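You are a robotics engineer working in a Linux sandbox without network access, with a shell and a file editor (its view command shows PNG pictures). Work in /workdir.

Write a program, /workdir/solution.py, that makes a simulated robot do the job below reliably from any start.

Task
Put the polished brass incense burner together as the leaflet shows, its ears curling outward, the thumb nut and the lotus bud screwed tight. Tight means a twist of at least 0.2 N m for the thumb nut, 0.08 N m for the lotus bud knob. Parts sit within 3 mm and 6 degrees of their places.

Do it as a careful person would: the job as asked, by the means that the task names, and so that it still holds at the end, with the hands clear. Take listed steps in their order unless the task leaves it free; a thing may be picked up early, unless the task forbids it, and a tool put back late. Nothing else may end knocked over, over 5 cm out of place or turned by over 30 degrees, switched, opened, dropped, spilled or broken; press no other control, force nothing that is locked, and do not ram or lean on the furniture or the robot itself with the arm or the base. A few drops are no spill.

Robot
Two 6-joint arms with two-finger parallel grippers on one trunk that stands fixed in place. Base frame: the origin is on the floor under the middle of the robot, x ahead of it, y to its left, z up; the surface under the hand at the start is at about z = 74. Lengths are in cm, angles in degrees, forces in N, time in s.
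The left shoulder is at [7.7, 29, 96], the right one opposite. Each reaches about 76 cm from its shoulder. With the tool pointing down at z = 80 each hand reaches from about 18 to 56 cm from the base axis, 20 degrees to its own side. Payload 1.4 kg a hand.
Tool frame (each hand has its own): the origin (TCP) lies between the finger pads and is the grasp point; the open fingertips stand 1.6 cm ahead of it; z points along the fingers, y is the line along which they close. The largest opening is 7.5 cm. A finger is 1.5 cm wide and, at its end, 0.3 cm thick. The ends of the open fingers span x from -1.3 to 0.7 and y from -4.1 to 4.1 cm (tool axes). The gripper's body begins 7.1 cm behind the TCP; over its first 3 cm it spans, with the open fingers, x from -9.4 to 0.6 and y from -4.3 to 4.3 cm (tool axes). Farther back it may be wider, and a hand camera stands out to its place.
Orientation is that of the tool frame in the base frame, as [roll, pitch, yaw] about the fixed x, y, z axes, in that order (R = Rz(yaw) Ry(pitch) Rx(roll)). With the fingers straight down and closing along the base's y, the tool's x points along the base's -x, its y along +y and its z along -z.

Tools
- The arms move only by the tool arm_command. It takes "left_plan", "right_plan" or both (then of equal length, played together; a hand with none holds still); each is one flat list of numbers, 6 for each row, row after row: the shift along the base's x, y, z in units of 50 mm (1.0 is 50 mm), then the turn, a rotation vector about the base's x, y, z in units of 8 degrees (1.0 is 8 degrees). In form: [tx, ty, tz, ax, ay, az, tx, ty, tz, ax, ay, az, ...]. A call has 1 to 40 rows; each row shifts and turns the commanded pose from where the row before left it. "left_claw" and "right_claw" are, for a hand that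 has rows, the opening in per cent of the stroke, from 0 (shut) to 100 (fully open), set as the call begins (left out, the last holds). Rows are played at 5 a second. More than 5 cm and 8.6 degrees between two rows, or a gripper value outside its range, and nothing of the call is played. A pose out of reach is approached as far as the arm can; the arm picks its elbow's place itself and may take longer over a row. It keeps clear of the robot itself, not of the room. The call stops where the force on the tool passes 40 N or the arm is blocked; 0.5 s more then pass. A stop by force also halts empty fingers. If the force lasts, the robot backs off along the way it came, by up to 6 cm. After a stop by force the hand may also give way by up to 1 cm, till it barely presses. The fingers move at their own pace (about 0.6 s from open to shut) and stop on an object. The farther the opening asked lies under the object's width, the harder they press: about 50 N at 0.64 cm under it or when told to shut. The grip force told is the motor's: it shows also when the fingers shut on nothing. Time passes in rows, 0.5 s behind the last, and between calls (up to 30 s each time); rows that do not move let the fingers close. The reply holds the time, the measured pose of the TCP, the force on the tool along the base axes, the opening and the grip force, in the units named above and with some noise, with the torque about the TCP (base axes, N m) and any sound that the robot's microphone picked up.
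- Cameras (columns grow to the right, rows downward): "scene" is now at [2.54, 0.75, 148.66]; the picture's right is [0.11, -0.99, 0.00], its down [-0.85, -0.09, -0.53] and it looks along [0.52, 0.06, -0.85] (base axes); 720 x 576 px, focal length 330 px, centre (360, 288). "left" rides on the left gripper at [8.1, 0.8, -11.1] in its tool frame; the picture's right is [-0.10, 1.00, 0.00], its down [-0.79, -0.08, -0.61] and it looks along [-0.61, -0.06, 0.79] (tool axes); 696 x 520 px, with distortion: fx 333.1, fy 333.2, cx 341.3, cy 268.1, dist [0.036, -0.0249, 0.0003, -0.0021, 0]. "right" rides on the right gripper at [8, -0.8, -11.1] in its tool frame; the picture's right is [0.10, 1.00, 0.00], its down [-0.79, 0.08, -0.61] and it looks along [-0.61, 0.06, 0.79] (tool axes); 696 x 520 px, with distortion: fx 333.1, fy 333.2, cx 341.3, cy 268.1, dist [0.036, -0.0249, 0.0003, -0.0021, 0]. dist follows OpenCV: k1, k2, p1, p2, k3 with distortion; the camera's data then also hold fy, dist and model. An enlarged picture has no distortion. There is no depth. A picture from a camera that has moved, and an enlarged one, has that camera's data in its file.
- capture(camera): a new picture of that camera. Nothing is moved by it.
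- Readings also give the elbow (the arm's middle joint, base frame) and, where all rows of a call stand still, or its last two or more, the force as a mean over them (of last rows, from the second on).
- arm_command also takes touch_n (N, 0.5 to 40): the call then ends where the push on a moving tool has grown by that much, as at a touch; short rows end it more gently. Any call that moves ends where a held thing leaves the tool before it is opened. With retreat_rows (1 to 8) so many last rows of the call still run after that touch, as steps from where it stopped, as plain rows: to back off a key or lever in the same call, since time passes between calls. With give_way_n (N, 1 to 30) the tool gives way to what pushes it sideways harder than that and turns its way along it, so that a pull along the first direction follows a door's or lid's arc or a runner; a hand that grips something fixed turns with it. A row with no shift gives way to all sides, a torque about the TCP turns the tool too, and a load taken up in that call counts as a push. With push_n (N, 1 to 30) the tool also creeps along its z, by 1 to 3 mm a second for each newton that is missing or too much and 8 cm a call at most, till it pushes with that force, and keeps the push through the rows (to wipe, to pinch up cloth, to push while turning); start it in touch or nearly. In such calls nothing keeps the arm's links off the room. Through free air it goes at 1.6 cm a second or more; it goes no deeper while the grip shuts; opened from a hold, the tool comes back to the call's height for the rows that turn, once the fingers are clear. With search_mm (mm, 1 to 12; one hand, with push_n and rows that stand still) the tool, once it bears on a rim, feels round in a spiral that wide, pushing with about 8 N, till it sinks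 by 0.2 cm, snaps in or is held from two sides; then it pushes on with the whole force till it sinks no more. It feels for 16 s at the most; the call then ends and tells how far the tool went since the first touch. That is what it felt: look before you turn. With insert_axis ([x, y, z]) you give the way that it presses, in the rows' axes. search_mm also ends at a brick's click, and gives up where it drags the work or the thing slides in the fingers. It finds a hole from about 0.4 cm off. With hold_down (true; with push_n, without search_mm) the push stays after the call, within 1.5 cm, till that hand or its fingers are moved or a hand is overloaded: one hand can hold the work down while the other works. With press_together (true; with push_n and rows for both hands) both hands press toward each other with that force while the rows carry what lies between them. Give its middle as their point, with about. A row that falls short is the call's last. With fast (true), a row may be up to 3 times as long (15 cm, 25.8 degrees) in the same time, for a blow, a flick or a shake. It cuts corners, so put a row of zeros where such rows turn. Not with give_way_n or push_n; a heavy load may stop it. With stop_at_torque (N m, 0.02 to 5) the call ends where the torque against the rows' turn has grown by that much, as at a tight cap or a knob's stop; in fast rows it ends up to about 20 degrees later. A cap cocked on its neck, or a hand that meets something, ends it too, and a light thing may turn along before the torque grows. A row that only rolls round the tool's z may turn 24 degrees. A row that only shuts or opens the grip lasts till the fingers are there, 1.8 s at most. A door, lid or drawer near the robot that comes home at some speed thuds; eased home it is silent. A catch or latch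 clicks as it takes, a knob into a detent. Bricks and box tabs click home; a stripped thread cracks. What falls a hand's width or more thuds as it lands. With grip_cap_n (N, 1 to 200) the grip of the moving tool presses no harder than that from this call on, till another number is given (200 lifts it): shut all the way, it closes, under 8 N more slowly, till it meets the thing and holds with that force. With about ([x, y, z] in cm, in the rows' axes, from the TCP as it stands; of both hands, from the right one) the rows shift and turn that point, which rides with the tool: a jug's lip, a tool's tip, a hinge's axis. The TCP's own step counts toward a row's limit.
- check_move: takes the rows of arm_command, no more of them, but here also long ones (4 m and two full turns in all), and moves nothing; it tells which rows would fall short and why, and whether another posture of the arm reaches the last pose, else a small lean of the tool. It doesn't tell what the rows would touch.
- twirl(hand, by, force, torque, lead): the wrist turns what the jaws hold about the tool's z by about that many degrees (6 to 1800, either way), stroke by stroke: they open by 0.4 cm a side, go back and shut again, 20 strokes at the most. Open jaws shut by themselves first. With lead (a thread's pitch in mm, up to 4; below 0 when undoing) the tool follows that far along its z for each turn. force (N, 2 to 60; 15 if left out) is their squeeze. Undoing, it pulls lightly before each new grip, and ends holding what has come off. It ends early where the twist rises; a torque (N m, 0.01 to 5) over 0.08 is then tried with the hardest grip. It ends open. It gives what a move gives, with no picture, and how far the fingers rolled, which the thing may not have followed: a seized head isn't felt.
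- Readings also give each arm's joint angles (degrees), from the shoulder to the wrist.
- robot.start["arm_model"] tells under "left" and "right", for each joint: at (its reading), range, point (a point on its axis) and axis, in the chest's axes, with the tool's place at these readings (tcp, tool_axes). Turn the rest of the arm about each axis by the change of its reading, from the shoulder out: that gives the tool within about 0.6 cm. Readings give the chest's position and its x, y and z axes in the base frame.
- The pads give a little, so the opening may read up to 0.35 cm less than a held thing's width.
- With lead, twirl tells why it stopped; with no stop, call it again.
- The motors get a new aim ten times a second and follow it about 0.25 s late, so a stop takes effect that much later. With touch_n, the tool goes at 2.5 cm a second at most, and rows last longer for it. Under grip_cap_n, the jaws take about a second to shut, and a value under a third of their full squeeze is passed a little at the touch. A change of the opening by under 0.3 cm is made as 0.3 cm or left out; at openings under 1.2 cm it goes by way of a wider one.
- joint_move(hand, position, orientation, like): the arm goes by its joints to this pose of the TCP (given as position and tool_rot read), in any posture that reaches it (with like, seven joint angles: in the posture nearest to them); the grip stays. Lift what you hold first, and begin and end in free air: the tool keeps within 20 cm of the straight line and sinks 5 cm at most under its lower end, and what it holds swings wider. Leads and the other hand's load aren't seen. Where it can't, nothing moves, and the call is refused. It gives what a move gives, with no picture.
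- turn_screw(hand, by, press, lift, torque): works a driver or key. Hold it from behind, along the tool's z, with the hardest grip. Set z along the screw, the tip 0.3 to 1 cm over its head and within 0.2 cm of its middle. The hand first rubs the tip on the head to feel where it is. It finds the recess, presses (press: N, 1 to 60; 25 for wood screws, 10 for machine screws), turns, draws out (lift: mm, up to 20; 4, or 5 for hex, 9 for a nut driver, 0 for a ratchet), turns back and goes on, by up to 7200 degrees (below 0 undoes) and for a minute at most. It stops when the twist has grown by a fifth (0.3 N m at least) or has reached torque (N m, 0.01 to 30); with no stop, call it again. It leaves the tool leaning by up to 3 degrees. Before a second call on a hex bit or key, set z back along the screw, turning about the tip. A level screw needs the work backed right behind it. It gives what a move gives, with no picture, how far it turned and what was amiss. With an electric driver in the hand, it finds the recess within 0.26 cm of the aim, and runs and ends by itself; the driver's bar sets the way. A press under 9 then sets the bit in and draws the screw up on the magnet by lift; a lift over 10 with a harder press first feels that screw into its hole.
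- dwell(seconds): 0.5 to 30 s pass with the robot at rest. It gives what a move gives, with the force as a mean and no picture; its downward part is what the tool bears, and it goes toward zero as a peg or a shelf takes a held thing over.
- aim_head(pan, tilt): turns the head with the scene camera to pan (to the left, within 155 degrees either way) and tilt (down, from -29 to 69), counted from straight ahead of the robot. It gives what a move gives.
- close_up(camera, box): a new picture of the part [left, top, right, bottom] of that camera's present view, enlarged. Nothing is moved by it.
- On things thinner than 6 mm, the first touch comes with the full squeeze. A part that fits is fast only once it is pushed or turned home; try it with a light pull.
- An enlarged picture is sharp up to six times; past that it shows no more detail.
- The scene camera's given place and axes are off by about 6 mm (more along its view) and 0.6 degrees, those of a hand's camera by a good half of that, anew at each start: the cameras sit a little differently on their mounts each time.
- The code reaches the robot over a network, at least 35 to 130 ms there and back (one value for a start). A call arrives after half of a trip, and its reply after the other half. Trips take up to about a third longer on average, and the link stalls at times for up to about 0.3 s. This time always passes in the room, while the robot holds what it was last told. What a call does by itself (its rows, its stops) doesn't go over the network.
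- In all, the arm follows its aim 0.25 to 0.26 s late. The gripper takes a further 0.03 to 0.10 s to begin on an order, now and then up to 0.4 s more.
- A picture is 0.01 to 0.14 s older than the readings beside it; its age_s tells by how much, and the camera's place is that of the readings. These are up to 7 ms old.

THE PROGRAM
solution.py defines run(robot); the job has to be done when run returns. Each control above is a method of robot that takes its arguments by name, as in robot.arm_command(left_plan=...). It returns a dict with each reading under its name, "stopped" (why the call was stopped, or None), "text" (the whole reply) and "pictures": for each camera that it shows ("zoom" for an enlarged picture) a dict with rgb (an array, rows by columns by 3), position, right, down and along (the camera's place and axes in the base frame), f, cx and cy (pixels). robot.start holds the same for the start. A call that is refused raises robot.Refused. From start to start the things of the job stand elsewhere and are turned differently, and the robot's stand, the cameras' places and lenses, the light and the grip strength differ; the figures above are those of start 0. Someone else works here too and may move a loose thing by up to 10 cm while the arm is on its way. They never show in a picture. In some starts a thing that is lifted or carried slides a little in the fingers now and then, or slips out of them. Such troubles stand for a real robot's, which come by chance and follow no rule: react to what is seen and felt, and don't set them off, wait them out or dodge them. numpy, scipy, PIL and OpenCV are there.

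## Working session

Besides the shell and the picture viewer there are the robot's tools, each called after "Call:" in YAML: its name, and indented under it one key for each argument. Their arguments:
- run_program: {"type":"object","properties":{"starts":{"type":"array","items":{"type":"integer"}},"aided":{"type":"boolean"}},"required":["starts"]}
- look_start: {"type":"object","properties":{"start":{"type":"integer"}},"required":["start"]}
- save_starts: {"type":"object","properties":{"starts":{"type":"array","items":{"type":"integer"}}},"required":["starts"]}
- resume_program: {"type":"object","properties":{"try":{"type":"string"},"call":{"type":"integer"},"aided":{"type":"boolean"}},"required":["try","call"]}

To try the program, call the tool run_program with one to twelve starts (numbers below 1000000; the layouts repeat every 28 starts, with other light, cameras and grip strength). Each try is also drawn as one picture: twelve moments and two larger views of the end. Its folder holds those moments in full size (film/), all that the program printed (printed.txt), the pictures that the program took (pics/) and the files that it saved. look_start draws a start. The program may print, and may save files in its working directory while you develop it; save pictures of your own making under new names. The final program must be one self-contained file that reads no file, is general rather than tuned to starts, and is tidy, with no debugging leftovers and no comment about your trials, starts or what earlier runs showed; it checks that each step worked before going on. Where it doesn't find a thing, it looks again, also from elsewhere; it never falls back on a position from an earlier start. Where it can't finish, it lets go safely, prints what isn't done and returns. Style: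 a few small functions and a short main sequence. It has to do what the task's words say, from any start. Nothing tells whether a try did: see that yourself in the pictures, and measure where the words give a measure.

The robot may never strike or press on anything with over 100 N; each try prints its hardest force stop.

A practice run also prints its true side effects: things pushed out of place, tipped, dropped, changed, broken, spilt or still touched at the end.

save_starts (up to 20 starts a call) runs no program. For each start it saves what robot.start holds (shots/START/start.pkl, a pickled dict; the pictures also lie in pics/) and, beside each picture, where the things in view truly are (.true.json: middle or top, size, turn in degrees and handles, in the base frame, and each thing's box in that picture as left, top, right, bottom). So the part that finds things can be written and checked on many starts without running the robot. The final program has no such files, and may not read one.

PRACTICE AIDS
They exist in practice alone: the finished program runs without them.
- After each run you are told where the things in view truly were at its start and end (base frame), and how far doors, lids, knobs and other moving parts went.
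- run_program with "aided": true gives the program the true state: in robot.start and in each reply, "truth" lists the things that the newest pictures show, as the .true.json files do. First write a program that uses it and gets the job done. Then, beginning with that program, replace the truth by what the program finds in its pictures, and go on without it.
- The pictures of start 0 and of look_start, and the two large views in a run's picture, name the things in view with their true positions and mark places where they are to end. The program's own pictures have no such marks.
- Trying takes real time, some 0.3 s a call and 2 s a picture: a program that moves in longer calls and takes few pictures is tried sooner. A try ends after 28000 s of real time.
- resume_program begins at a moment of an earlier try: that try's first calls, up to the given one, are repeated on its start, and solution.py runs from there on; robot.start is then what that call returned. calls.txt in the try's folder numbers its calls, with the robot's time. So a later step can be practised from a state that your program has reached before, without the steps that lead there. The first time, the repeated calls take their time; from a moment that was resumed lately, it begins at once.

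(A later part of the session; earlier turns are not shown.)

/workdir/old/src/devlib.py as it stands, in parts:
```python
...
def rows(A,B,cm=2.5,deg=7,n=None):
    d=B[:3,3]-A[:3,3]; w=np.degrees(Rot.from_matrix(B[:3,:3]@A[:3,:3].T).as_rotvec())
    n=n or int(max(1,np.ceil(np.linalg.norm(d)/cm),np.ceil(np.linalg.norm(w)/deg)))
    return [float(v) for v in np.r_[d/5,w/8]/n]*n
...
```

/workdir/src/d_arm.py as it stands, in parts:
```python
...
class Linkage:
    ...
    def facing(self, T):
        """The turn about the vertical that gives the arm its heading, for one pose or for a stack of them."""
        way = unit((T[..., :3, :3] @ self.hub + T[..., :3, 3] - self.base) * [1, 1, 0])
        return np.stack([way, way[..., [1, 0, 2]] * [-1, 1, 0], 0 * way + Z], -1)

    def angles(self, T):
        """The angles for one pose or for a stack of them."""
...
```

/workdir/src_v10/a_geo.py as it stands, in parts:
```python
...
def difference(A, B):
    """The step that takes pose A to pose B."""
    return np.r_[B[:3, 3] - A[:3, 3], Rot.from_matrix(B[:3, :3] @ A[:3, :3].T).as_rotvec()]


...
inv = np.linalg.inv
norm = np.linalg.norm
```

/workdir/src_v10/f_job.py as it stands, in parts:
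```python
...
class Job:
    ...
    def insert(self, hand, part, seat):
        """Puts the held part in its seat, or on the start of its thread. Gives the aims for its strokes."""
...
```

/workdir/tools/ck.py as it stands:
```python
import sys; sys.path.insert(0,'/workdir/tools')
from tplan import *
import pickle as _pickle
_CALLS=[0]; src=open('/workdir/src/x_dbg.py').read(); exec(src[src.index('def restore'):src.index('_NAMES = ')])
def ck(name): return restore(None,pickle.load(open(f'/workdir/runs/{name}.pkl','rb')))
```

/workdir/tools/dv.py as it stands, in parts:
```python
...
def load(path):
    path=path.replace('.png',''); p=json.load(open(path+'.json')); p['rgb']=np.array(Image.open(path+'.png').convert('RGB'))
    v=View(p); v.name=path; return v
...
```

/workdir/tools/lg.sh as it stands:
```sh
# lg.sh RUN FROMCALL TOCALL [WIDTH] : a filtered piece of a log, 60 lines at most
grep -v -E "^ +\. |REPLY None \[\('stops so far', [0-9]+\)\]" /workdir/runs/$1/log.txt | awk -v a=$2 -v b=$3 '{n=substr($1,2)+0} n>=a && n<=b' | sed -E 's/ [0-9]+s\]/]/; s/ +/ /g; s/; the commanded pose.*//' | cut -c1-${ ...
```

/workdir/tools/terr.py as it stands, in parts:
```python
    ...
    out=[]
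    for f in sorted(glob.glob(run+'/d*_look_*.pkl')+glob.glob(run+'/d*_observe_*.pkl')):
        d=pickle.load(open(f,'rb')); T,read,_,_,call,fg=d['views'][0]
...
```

```bash
cd /workdir; sh tools/lg.sh 049_start63 128 156 170 | head -12; echo; sh tools/lg.sh 049_start63 205 353 150 | grep -v "REPLY stopped in row.*torque" | head -48
```

```text
[128] look lotus bud 0.88 jump [-0.48 -1.21 2.8 3.05 -0.73 -1.45] part [ 42.23 -30.23 75.37] [0.26 0.96 0.07] 0.013 
[128] plan lotus bud 1.2 right 1 use 0 [ 22 62 65 73 29 -47] [ -7 34 119 -18 9 8] [ 46. -40. 74.] [ 0.1 -0. 1. ]
[130] look lotus bud 0.88 jump [ 0.01 -0. 0.11 0.81 -0.43 0.06] part [ 42.23 -30.23 75.36] [0.26 0.96 0.06] 0.031 
[130] plan lotus bud 1.09 right 1 use 0 [ 22 64 62 76 29 -47] [ -7 34 118 -17 10 8] [ 46. -40. 74.] [ 0.1 -0. 1. ]
[132] look lotus bud 0.91 jump [ 0.14 0.2 -0.07 0.03 0.12 -0.05] part [ 42.23 -30.23 75.36] [0.26 0.96 0.06] 0.03 
[136] grip lotus bud 2.5 55.4 [ 0.73 0.25 0.73 0.34 -2.09 -0.12]
[137] lift 2.5 [ 0.92 -2.26 -1.24 0.68 -0.16 0.27]
[139] sink 2.68 [ 1.09 -0.19 3.76 -0.51 -2.35 0.09] 2.5
[141] REPLY None [('right hand out of reach, approached as far as the arm can', "row 1 (row 1: the arm can't take that pose from this posture; short by 0.0 cm and 4.0 deg
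[141] TROUBLE the right arm falls short of where it should go
[152] burner [-0.14 0.03 0. 0. 0. -1.35]
[152] survey 59 [('thumb ', [53.0, -19.0, 76.0, 1.0]), ('first ', [58.0, -18.0, 78.0, 1.0]), ('second', [58.0, -8.0, 78.0, 1.0]), ('lid', [48.0, -8.0, 77.0, 1.0]), ('lotu

[210] stroke 0.65 190 [3.3, 3.3, 5.2] [-0.22, 0.06, 0.07] 2.6 
[217] stroke 0.6 190 [1.2, 1.1, 3.3] [0.17, -0.27, 0.05] 2.64 
[224] stroke 0.54 190 [2.6, 2.6, 3.3] [0.04, -0.04, 0.1] 2.62 
[231] stroke 0.49 190 [-0.2, -0.5, 3.2] [0.04, 0.1, 0.15] 2.62 
[236] observe [0.87 0.69] [0.87 0.76] jump [ 0.09 -0.11 -0.03 -0.03 -0.02 -0.42] slid 
[236] height [ 0.03 -0.02 0.27 -1.79 0.3 0.14]
[240] stroke 0.27 190 [2.9, 0.4, 3.8] [0.5, -0.26, 0.13] 2.64 
[247] stroke 0.21 190 [4.4, 3.7, 3.5] [-0.06, 0.3, 0.11] 2.64 
[254] stroke 0.16 190 [-1.8, -2.5, 3.2] [0.42, -0.18, 0.11] 2.64 
[261] stroke 0.11 190 [3.7, 1.6, 4.6] [0.31, 0.06, 0.11] 2.62 
[267] no grip 0.0 39.7 [0.0, 0.4, 3.5]
[267] TROUBLE the thumb nut is not in the fingers
[277] burner [-0.09 0.01 -0.06 -0.17 0.24 -0.27]
[277] survey 59 [('thumb ', [29.0, -9.0, 84.0, 1.0]), ('first ', [58.0, -17.0, 78.0, 1.0]), ('second', [58.0, -8.0, 78.0, 1.0]), ('lid', [48.0, -8.0, 
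[283] observe [0.87 0.75] [0.84 0.82] jump [-0. 0.16 0.08 0.17 -0.13 -0. ] slid 
[286] observe [0.81 0.74] [0.81 0.78] jump [ 0.16 0.03 -0.26 0.3 1.07 0.25] slid 
[289] observe [0.84 0.74] [0.88 0.76] jump [ 0.03 0.01 0.36 -0.68 -0.47 -0.54] slid 
[292] observe [0.83 0.76] [0.81 0.79] jump [-0.24 -0.09 -0.16 0.34 -0.45 0.34] slid 
[296] stroke 0.06 113 [0.7, 1.6, 1.0] [-0.3, -0.1, -0.08] 2.62 
[302] no grip 0.0 42.3 [-2.8, -1.0, 6.5]
[302] TROUBLE the thumb nut is not in the fingers
[313] burner [-0.01 -0.01 0.01 0.13 0.14 -0.02]
[313] survey 59 [('thumb ', [29.0, -9.0, 84.0, 1.0]), ('first ', [58.0, -17.0, 78.0, 1.0]), ('second', [58.0, -8.0, 78.0, 1.0]), ('lid', [48.0, -8.0, 
[320] observe [0.88 0.7 ] [0.78 0.79] jump [ 0.04 0.07 -0.01 -0.05 0. -0.05] slid 
[323] observe [0.82 0.74] [0.84 0.79] jump [ 0.32 -0. -0.11 0.66 0.71 0.08] slid 
[326] observe [0.82 0.77] [0.85 0.79] jump [-0.06 -0.09 0.35 -0.6 -0.14 -0.42] slid 
[329] observe [0.84 0.77] [0.83 0.81] jump [-0.33 -0.07 -0.33 0.15 -0.29 0.46] slid 
[333] stroke 0.04 17 [0.3, 1.4, 1.0] [0.2, -0.3, -0.09] 2.64 
[340] stroke 0.04 18 [-1.1, 1.9, 1.1] [0.27, -0.24, -0.16] 2.62 
[347] stroke 0.03 13 [1.1, 1.9, 1.7] [0.21, -0.23, -0.04] 2.6 
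[353] observe [0.85 0.78] [0.84 0.81] jump [ 0.04 0.03 -0.02 0.17 -0.08 0.01] slid 
[353] confirm [ 0.03 -0.03 0.04 -1.75 0.23 0.11] 
[353] CHECKPOINT thumb_nut call 353
[353] plan first ear 1.19 right 0 use 0 [ -1 63 48 39 -50 18] [ 4 18 100 57 -52 -13] [ 31. -15. 83.] [0. 0. 1.]
```

```bash
cd /workdir; python3 - <<'E'
import json,glob
for f in sorted(glob.glob('shots/*/pics/*scene.true.json'))[:14]:
    t=json.load(open(f)); t=t if isinstance(t,list) else t.get('things',t)
    print([(x['centre'][2],x['tilt']) for x in t if 'bud' in x['name']],end=' ')
E
cat > tools/tpitch.py <<'E'
import sys; sys.path.insert(0,'/workdir/tools')
from ck import *
from collections import defaultdict
S=defaultdict(list)
for run in sorted(glob.glob('/workdir/runs/04[789]_start*')):
    if not os.path.exists(run+'/ck_survey.pkl'): continue
    job=ck(os.path.basename(run)+'/ck_survey'); rows=[]
    for f in sorted(glob.glob(run+'/d*_look_*.pkl')+glob.glob(run+'/d*_observe_*.pkl')):
        d=pickle.load(open(f,'rb')); name=os.path.basename(f)[5:-4]
        for k,(T,read,_,_,call,fg) in enumerate(d['views']):
            h=min(job.hands,key=lambda h:norm(inv(fg[0])@T-h.mount)); F=fg[0]; Fr=read@inv(h.mount)
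            e=(difference(Fr,F).reshape(2,3)@h.facing(Fr)).ravel(); e[3:]=np.degrees(e[3:]); q=np.degrees(h.angles(Fr))
            B=d['bodies'][0][1]
            tag=name.replace('first','').replace('second','')+(' side' if k else '')
            if name.startswith('look') and ('bud' in name or 'nut' in name) and abs(B[2,2])<0.4: tag+=' lying '+('cam-down' if F[2,0]<-0.4 else 'heel-down' if F[2,0]>0.4 else 'plumb')
            rows.append((h.side,tag,e,q))
    for side in ('left','right'):
        ref=[r[2] for r in rows if r[0]==side and r[1].startswith('observe') and ('nut' in r[1] or 'bowl' in r[1] or 'stem' in r[1]) and 'side' not in r[1]]
        if not ref: continue
        for s,tag,e,q in rows:
            if s==side: S[side,tag].append(np.r_[e-np.median(ref,0),q[1:4].sum()])
for k in sorted(S):
    a=np.array(S[k]); print(k[0][0],k[1][:34].ljust(34),len(a),'z %.1f+-%.1f'%(a[:,2].mean(),a[:,2].std()),'rot',a[:,3:6].mean(0).round(1),'sd',a[:,3:6].std(0).round(1),'pitch %d'%a[:,6].mean())
E
python3 tools/tpitch.py | grep -v "^l.*side" | head -50
```

```text
[(75.4, 90)] [(76.1, 90)] [(76.1, 94)] [(76.1, 90)] [(76.1, 90)] [(76.8, 0)] [(76.1, 90)] [(76.1, 90)] [(76.1, 90)] [(76.1, 90)] [(76.1, 87)] [(76.1, 90)] [(76.2, 90)] [(76.1, 90)] l look__ear                          59 z 0.2+-0.8 rot [-0.9 -1.2 -0.2] sd [1.8 1.4 2.3] pitch 128
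l look_bowl                          63 z 0.6+-0.4 rot [-1.  -1.3 -0. ] sd [0.8 0.9 2.3] pitch 167
l look_lid                           5 z 0.3+-0.4 rot [-0.5  0.4 -5.2] sd [0.4 0.6 4.3] pitch 174
l look_lotus_bud                     2 z 0.7+-0.5 rot [ 1.7 -2.2 -0.1] sd [0.2 0.7 0.6] pitch 133
l look_lotus_bud lying cam-down      2 z -0.0+-0.0 rot [1.6 0.3 2.4] sd [0.  0.  0.7] pitch 168
l look_lotus_bud lying heel-down     3 z 0.7+-0.4 rot [ 1.2 -1.7 -0.6] sd [0.4 2.  0.4] pitch 183
l look_plinth                        50 z 0.3+-0.2 rot [-0.7 -1.  -0. ] sd [1.  1.1 0.4] pitch 171
l look_stem                          57 z 0.6+-0.5 rot [-0.8 -0.9  0.7] sd [0.7 1.  2.9] pitch 172
l look_thumb_nut                     4 z 0.7+-0.2 rot [-0.4 -1.  -6.3] sd [0.2 0.2 0.2] pitch 179
l observe__ear                       109 z 0.2+-0.7 rot [-0.2 -0.3  1.1] sd [0.8 1.4 2.4] pitch 134
l observe_bowl                       106 z -0.1+-0.2 rot [0.  0.4 0. ] sd [0.4 0.4 0.7] pitch 167
l observe_lid                        8 z -0.1+-0.3 rot [-0.6 -0.9 -5.7] sd [0.1 0.3 1.1] pitch 146
l observe_stem                       109 z 0.1+-0.1 rot [-0.1 -0.5 -0.1] sd [0.4 0.7 0.3] pitch 171
l observe_thumb_nut                  16 z -0.1+-0.1 rot [ 0.2 -0.1  0.6] sd [0.3 0.4 0.5] pitch 179
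r look__ear                          54 z -0.0+-0.5 rot [ 0.5 -1.6 -0.7] sd [1.  2.1 1.8] pitch 163
r look_lid                           41 z 0.3+-0.3 rot [ 0.6 -0.  -1.7] sd [0.6 1.1 4.6] pitch 174
r look_lotus_bud                     71 z 0.5+-0.6 rot [-0.1 -0.9 -2.2] sd [1.6 2.  4.4] pitch 178
r look_lotus_bud lying cam-down      41 z 0.5+-0.7 rot [ 0.1 -1.3 -2.1] sd [2.1 3.1 2.8] pitch 155
r look_lotus_bud lying heel-down     22 z 1.1+-0.6 rot [ 0.  -0.8 -2.1] sd [2.1 2.3 2.2] pitch 201
r look_lotus_bud lying plumb         37 z 0.3+-0.4 rot [ 0.  -0.7 -1.4] sd [1.8 2.1 1.6] pitch 182
r look_plinth                        10 z 0.0+-0.3 rot [ 0.9  0.1 -1.7] sd [0.9 0.9 1.8] pitch 164
r look_thumb_nut                     57 z 0.3+-0.9 rot [ 0.2 -0.8 -3.5] sd [1.2 1.6 5. ] pitch 174
r look_thumb_nut lying cam-down      2 z 0.6+-0.1 rot [-2.7 -4.1 -9. ] sd [0.1 0.  0.1] pitch 179
r look_thumb_nut lying heel-down     1 z 1.1+-0.0 rot [ 2.1 -4.1 -8.7] sd [0. 0. 0.] pitch 199
r observe__ear                       96 z 0.3+-0.6 rot [ 0.2 -1.1 -0.9] sd [0.6 1.5 0.9] pitch 185
r observe__ear side                  100 z 0.2+-0.5 rot [ 1.2 -1.  -1. ] sd [0.7 1.3 1. ] pitch 191
r observe_bowl side                  98 z 0.0+-0.6 rot [ 1.8 -0.7 -1.2] sd [0.6 1.3 1.4] pitch 189
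r observe_lid                        76 z 0.1+-0.2 rot [-0.1  0.1 -0.9] sd [0.6 0.6 0.8] pitch 166
r observe_lid side                   8 z 0.6+-0.3 rot [ 1.5 -1.9 -1.7] sd [0.1 0.1 0.2] pitch 192
r observe_lotus_bud                  162 z 0.1+-0.2 rot [ 0.1 -0.3 -1.1] sd [0.4 0.4 0.9] pitch 179
r observe_stem side                  101 z 0.2+-0.6 rot [ 1.8 -0.9 -1.2] sd [0.7 1.3 1.4] pitch 191
r observe_thumb_nut                  270 z -0.0+-0.1 rot [-0.  0. -0.] sd [0.3 0.3 1. ] pitch 179
```

```bash
cd /workdir && ls && wc -l src/*.py && cat src/a_geo.py src/d_arm.py
```

```text
cache
old
pics
runs
shots
solution.py
src
src_v10
src_v3
src_v4
src_v5
src_v6
src_v7
src_v7b
src_v8
src_v9
start0
tools
v
   59 src/a_geo.py
  227 src/b_vis.py
  167 src/c_parts.py
   93 src/c_z_find.py
  252 src/d_arm.py
   86 src/d_b_sight.py
  202 src/e_plan.py
  516 src/f_job.py
   45 src/g_run.py
   55 src/x_dbg.py
 1702 total
"""Puts the brass incense burner together with two soft arms and their cameras.

Every part is known by its shape. Its pose comes from matching the shape's edges to pictures, first of the head camera
and then of the hand cameras, which also tell where the hands truly are. Lengths are in cm, poses are 4 x 4 matrices.
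"""
from collections import namedtuple
from itertools import chain, product

import cv2
import numpy as np
from scipy.spatial import cKDTree
from scipy.spatial.transform import Rotation as Rot

X, Y, Z = np.eye(3)
DOWN = np.diag([-1.0, 1.0, -1.0])


def pose(place=(0, 0, 0), rotation=np.eye(3)):
    T = np.eye(4)
    T[:3, :3], T[:3, 3] = rotation, place
    return T


def turn(axis, degrees):
    return Rot.from_rotvec(unit(axis) * np.radians(degrees)).as_matrix()


def unit(v):
    return v / (np.linalg.norm(v, axis=-1, keepdims=True) + 1e-12)


def apply(T, points):
    return np.asarray(points, float) @ T[:3, :3].T + T[:3, 3]


def nudged(T, step):
    """T shifted by step[:3] and turned about its own origin by the rotation vector step[3:] (radians)."""
    return pose(T[:3, 3] + step[:3], Rot.from_rotvec(step[3:]).as_matrix() @ T[:3, :3])


def difference(A, B):
    """The step that takes pose A to pose B."""
    return np.r_[B[:3, 3] - A[:3, 3], Rot.from_matrix(B[:3, :3] @ A[:3, :3].T).as_rotvec()]


def about(point, rotation):
    return pose(point, rotation) @ pose(-point)


def raised(T, height):
    return pose(height * Z) @ T


def backed(T, distance):
    return T @ pose(-distance * Z)


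inv = np.linalg.inv
norm = np.linalg.norm


# The arms

STIFFNESS = np.array([80, 80, 80, 10, 10, 10])  # N m a radian
PLAY = np.radians([0.3, 0.8, 0.65, 0.6, 0.5, 0.5])  # how far friction lets each joint rest from its aim
LIMITS = np.radians([[-130, -80, 12, -70, -85, -116], [130, 110, 158, 101, 85, 116]])
FADE = np.array([2.3, -2.0, 1.75, -1.5, 1.25, -1.0, 0.8, -0.55, 0.3, 0])
PALM = Mesh(*[box(10, 8.6, z, z + 1.95, -4.4) for z in (-11, -9.05)], *[box(7, 7, z, z + 3, -4.4) for z in (-20, -17, -14)],
            box(4, 4.6, -14, -9.7, 8.4), box(6, 3, -13, -10, 3.5))
CORNERS = np.array([(x, side * y, z) for side in (-1, 1) for x, y, z in ((-9.4, 4.3, -7.1), (10.4, 2.3, -9.7), (10.4, 2.3, -14),
                                                                         (-7.9, 3.5, -20), (-0.9, 3.5, -20))])
BULK = [(8.4, 0, -12, 4.5), (-4.4, 0, -9, 7), (-4.4, 0, -16, 5.5)]  # balls round the camera, the palm and the wrist
TIPS = np.array([(x, side * y, z) for side in (-1, 1) for x, y, z in ((0, 2.8, 1.5), (-9, 5, -5.7))])
PLATFORM = (16, 85.5)  # x and z of the top front edge of what the arms stand on


class Trouble(Exception):
    """A step that didn't work."""


class Linkage:
    """An arm's geometry. Its angles (radians): heading, shoulder, elbow, wrist pitch, wrist yaw and roll."""

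    def __init__(self, start, side):
        model = start["arm_model"][side]
        p, axis = np.array(model["point"]) + start["chest position"], np.array(model["axis"][6])
        hub = p[6] + axis * ((p[5] - p[6]) @ axis)
        tool = pose(np.add(model["tcp"], start["chest position"]), np.transpose(model["tool_axes"]))
        self.base, self.hub = np.r_[p[0, :2], p[1, 2]], apply(inv(tool), hub)
        self.lengths = norm(np.diff([self.base, p[1], p[3], p[4], hub], axis=0), axis=1)

    def tool(self, q):
        T = pose(self.base)
        for axis, angle, link in zip((Z, Y, Y, Y, X, Z), q, (*np.array([X, Z, Z, Z]) * self.lengths[:, None], 0 * Z, -self.hub)):
            T = T @ pose(rotation=turn(axis, np.degrees(angle))) @ pose(link)
        return T

    def facing(self, T):
        """The turn about the vertical that gives the arm its heading, for one pose or for a stack of them."""
        way = unit((T[..., :3, :3] @ self.hub + T[..., :3, 3] - self.base) * [1, 1, 0])
        return np.stack([way, way[..., [1, 0, 2]] * [-1, 1, 0], 0 * way + Z], -1)

    def angles(self, T):
        """The angles for one pose or for a stack of them."""
        offset, upper, fore, wrist = self.lengths
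        x, y, z = np.moveaxis(T[..., :3, :3] @ self.hub + T[..., :3, 3] - self.base, -1, 0)
        R = np.moveaxis(self.facing(T).swapaxes(-1, -2) @ T[..., :3, :3], (-2, -1), (0, 1))
        pitch, yaw, roll = np.arctan2(R[0, 2], R[2, 2]) % (2 * np.pi), np.arcsin(-R[1, 2].clip(-1, 1)), np.arctan2(R[1, 0], R[1, 1])
        r, z = np.hypot(x, y) - offset - wrist * np.sin(pitch), z - wrist * np.cos(pitch)
        elbow = np.arccos(np.clip((r * r + z * z - upper ** 2 - fore ** 2) / (2 * upper * fore), -1, 1))
        shoulder = np.arctan2(r, z) - np.arctan2(fore * np.sin(elbow), upper + fore * np.cos(elbow))
        return np.stack([np.arctan2(y, x), shoulder, elbow, pitch - shoulder - elbow, yaw, roll], -1)

    def forearm(self, T):
        """Points along the middle of the forearm and of the wrist."""
        q = self.angles(T)
        pitches = np.cumsum(q[1:4])
        r, z = np.cumsum(self.lengths[1:] * [np.sin(pitches), np.cos(pitches)], axis=1) + [[self.lengths[0]], [0]]
        elbow, wrist, hub = self.base + np.c_[r * np.cos(q[0]), r * np.sin(q[0]), z]
        return np.r_[np.linspace(elbow, wrist, 7), np.linspace(wrist, hub, 3)]

    def clearance(self, tree, points, T):
        """How far points of the tool's frame, and the forearm, stay from the points in the tree, up to 4 cm."""
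        return min(4, tree.query(apply(T, points), distance_upper_bound=4)[0].min(),
                   tree.query(self.forearm(T), distance_upper_bound=8)[0].min() - 4)

    def jacobian(self, q):
        T = self.tool(q)
        return np.array([difference(T, self.tool(q + 1e-4 * e)) / 1e-4 for e in np.eye(6)]).T


class Hand(Linkage):
    """An arm with its gripper and camera. Poses given to it and by it are true ones, as the cameras see them."""

    def __init__(self, robot, side):
        super().__init__(robot.start, side)
        self.robot, self.side, self.lens = robot, side, robot.start["pictures"][side]
        self.note(robot.start)
        self.mount = inv(self.read) @ View(self.lens).read
        self.aim, self.droop, self.error = self.angles(self.read), np.zeros(6), np.zeros(6)
        self.held, self.grasp, self.empty_droop = None, None, np.zeros(6)

    def note(self, reply):
        self.read = pose(reply[self.side + "_position"],
                         Rot.from_euler("xyz", reply[self.side + "_tool_rot"], degrees=True).as_matrix())
        self.gap, self.reply = reply[self.side + "_finger_gap"], reply

    def offset(self, T, read, sign):
        """T moved by the error of the readings, which turns with the arm's heading."""
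        facing, T = self.facing(read), T.copy()
        T[..., :3, 3] += facing @ self.error[:3] * sign
        T[..., :3, :3] = facing @ Rot.from_rotvec(sign * self.error[3:]).as_matrix() @ facing.swapaxes(-1, -2) @ T[..., :3, :3]
        return T

    def pose(self):
        return self.offset(self.read, self.read, 1)

    def joints(self, T):
        """The joint readings at which the tool is truly at T."""
        return self.angles(self.offset(T, self.offset(T, self.offset(T, T, -1), -1), -1))

    def ease(self, T):
        """How far the poses are from the arm's limits, from the table and from the robot's own platform; 1 is ample."""
        q = np.stack([self.angles(T), self.joints(T)])
        room = np.degrees(np.minimum(q - LIMITS[0] - np.radians([0, 0, 12, 0, 0, 0]), LIMITS[1] - q)).min((0, -1))
        x, y, z = np.moveaxis(T[..., :3, :3] @ np.r_[TIPS, CORNERS].T + T[..., :3, 3:], -2, 0)
        away = np.hypot(x - self.base[0], y - self.base[1]).min(-1)
        above = np.maximum(x - PLATFORM[0], z - PLATFORM[1]).min(-1)
        return np.min([room / 12, z[..., len(TIPS):].min(-1) - TABLE - 0.7, (away - 12) / 4, (above - 1) / 2], axis=0)

    def effort(self, T):
        """How far the joints have to go to the poses."""
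        return 0.1 * np.abs(self.joints(T) - self.aim).sum(-1)

    def cloud(self, gap):
        """Points on the gripper and on what it holds, in the tool's frame."""
        load = [apply(inv(self.grasp), self.held.shape.cloud)] if self.held else []
        return np.concatenate([Mesh(*fingers(gap)).cloud, PALM.cloud, *load])

    def bearing(self, T, point, load):
        """What the joint aims need on top to bear a load (N) that hangs at a point of the tool's frame."""
        return self.jacobian(self.joints(T)).T @ np.r_[Z, np.cross(T[:3, :3] @ point, Z)] * load / 100 / STIFFNESS

    def aim_for(self, T):
        """The joint aims that bring the tool to T under its load."""
        extra = self.bearing(T, apply(inv(self.grasp), self.held.shape.middle), self.held.weight) if self.held else 0
        return np.clip(self.joints(T) + self.droop + extra, *LIMITS)

    def shake(self, q):
        """A step of every joint through its friction, signed so that the tool stays nearly still."""
        steps = PLAY * (np.indices([2] * 6).reshape(6, -1).T * 2 - 1)[32:]
        return steps[norm(steps @ self.jacobian(q)[:3].T, axis=1).argmin()]

    def call(self, control, **arguments):
        try:
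            self.note(getattr(self.robot, control)(**arguments))
        except self.robot.Refused as refusal:
            raise Trouble(f"the {self.side} arm refused a move ({refusal})")

    def play(self, aims, gap=None, **options):
        """Plays joint aims, one a row, the fingers going to the gap. Tells whether an asked-for stop ended it."""
        if gap is not None:
            options[self.side + "_claw"] = float(np.clip(gap / 0.075, 0, 100))
        path = [self.aim]
        for q in np.clip(aims, *LIMITS):
            step = norm(difference(self.tool(path[-1]), self.tool(q)).reshape(2, 3), axis=1) / [4.5, np.radians(8.2)]
            path += list(np.linspace(path[-1], q, int(step.max() / (3 if "fast" in options else 1)) + 2)[1:])
        for first in range(1, len(path), 40):
            batch = path[first:first + 40]
            tools = [self.tool(q) for q in (self.aim, *batch)]
            rows = np.array([difference(A, B) for A, B in zip(tools, tools[1:])]) / np.repeat([5, np.radians(8)], 3)
            self.call("arm_command", **{self.side + "_plan": rows.ravel().tolist()}, **options)
            self.aim = self.angles(self.read) if self.reply["stopped"] else batch[-1]
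            dbg_reply(self)  # dbg
            if any("out of reach" in key for key in self.reply):
                self.aim = self.aim_for(self.pose())
                raise Trouble(f"the {self.side} arm falls short of where it should go")
            if self.reply["stopped"] and "torque" not in self.reply["stopped"]:
                raise Trouble(f"the {self.side} arm was {self.reply['stopped']}")
            if self.reply["stopped"]:
                return True
        return False

    def paced(self, poses, step):
        """Joint aims along the poses that start and end gently, at most step cm apart."""
        aims = np.array([self.aim, *map(self.aim_for, poses)])
        tools = [self.tool(q) for q in aims]
        moves = np.array([difference(A, B) for A, B in zip(tools, tools[1:])])
        way = np.cumsum(np.r_[0, np.maximum(norm(moves[:, :3], axis=1) / step, np.degrees(norm(moves[:, 3:], axis=1)) / 7) + 1e-6])
        count = int(way[-1]) + 4
        speed = np.minimum(1, np.minimum(np.arange(1, count + 1), np.arange(count, 0, -1)) / 3)
        return np.array([np.interp(np.cumsum(speed) / speed.sum() * way[-1], way, q) for q in aims.T]).T

    def settle(self, aims):
        """Plays the aims and shakes the joints loose at the last."""
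        self.play([*aims, *(aims[-1] + FADE[:, None] * self.shake(aims[-1]))])

    def move(self, poses, step=2.5, gain=1.0):
        """Goes along the poses. That share of what it then misses the last by is learnt as droop."""
        self.settle(self.paced(poses, step))
        miss = np.clip(self.joints(poses[-1]), *LIMITS) - self.angles(self.read)
        if gain and np.abs(miss).max() > np.radians(6):
            dbg('held up', np.degrees(miss), np.degrees(self.aim), self.reply[self.side + '_ft_force'], self.read[:3, 3])  # dbg
            raise Trouble(f"the {self.side} arm is held up on its way")
        self.droop = np.clip(self.droop + gain * miss, -0.045, 0.045)

    def height(self, seat):
        """How far the held part is over the seat."""
        return (self.pose() @ inv(self.grasp) - seat)[2, 3]

    def line(self, T):
        start = self.pose()
        return [nudged(start, t * difference(start, T)) for t in (0.25, 0.5, 0.75, 1)]

    def reach(self, T, within=0.1, step=1.5):
        for gain in (0.8, 0.5, 0.4):
            self.move(self.line(T), step, gain)
            if norm(difference(self.pose(), T) * [1, 1, 0.5, 6, 6, 6]) < within:
                break

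    def rub(self, T, radius=0.5, press=2):
        """Presses the held part lightly down and goes round the pose in a spiral that ends in its middle."""
        ways, push = np.sqrt(np.r_[0, np.linspace(0, 1, 28), 0]), self.bearing(T, inv(self.grasp)[:3, 3], -press)
        self.settle([self.aim_for(pose(radius * way * turn(Z, 1080 * way) @ X) @ T) + push for way in ways])

    def grip(self, gap, force=200):
        self.play([self.aim] * 5, gap, grip_cap_n=force)

    def holds(self, part):
        return part.thinnest - 0.45 < self.gap < part.width + 0.4 and self.reply[self.side + "_gripper_force"] > 10

    def check_grip(self, part):
        if not self.holds(part):
            self.call("dwell", seconds=1)
        if not self.holds(part):
            dbg('no grip', self.gap, self.reply[self.side + "_gripper_force"], self.reply[self.side + "_ft_force"])  # dbg
            raise Trouble(f"the {part.name} is not in the fingers")

    def take(self, part, grasp):
        self.held, self.grasp, self.empty_droop = part, grasp, self.droop.copy()

    def unload(self):
        self.held, self.droop = None, self.empty_droop

    def picture(self, points, margin):
        """An enlarged picture that holds the points, with margin cm round them."""
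        local = apply(inv(self.pose() @ self.mount), points)
        size, f = np.array(self.lens["rgb"].shape[1::-1]), self.lens["f"]
        uv = np.clip(f * local[:, :2] / np.maximum(local[:, 2:], 3) + [self.lens["cx"], self.lens["cy"]], 0, size)
        scale = f / local[:, 2].mean()
        half = size * np.clip((np.maximum(np.ptp(uv, axis=0) / 2 + margin * scale, 5.5 * scale) / size).max(), 1 / 12, 0.5)
        middle = np.clip((uv.min(0) + uv.max(0)) / 2, half, size - half)
        frame = np.r_[middle - half, middle + half].astype(int).tolist()
        view = View(self.robot.close_up(camera=self.side, box=frame)["pictures"]["zoom"])
        view.T = self.pose() @ self.mount
        view.fingers = Rider(view, Mesh(*fingers(self.gap)), self.pose())
        view.gap = self.gap  # dbg
        return view

    def learn(self, view):
        """Takes the error of the readings from a view whose true pose has been found."""
        self.error = (difference(self.read, view.fingers.T).reshape(2, 3) @ self.facing(self.read)).ravel()

    def calibrate(self):
        """Finds where the camera sits on the gripper, from its picture of the open fingers."""
        view = self.picture(apply(self.pose(), [(0, -3, -1), (0, 3, 1)]), 2.5)
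        body = Body(view.fingers.mesh)
        body.T = likeliest(view, body, [pose(d * view.T[:3, 2]) @ self.pose() for d in np.arange(-1, 1.1, 0.25)], (), 1.2)[0]
        if fit([view], [body], {body: doubt(0.3, 0.3, 0.3, 0.3)}, (), (8, 5, 3)).share > 0.6:
            self.mount = inv(body.T) @ view.T
        dbg('calibrate', self.side, (inv(self.pose()) @ body.T)[:3, 3])  # dbg
```

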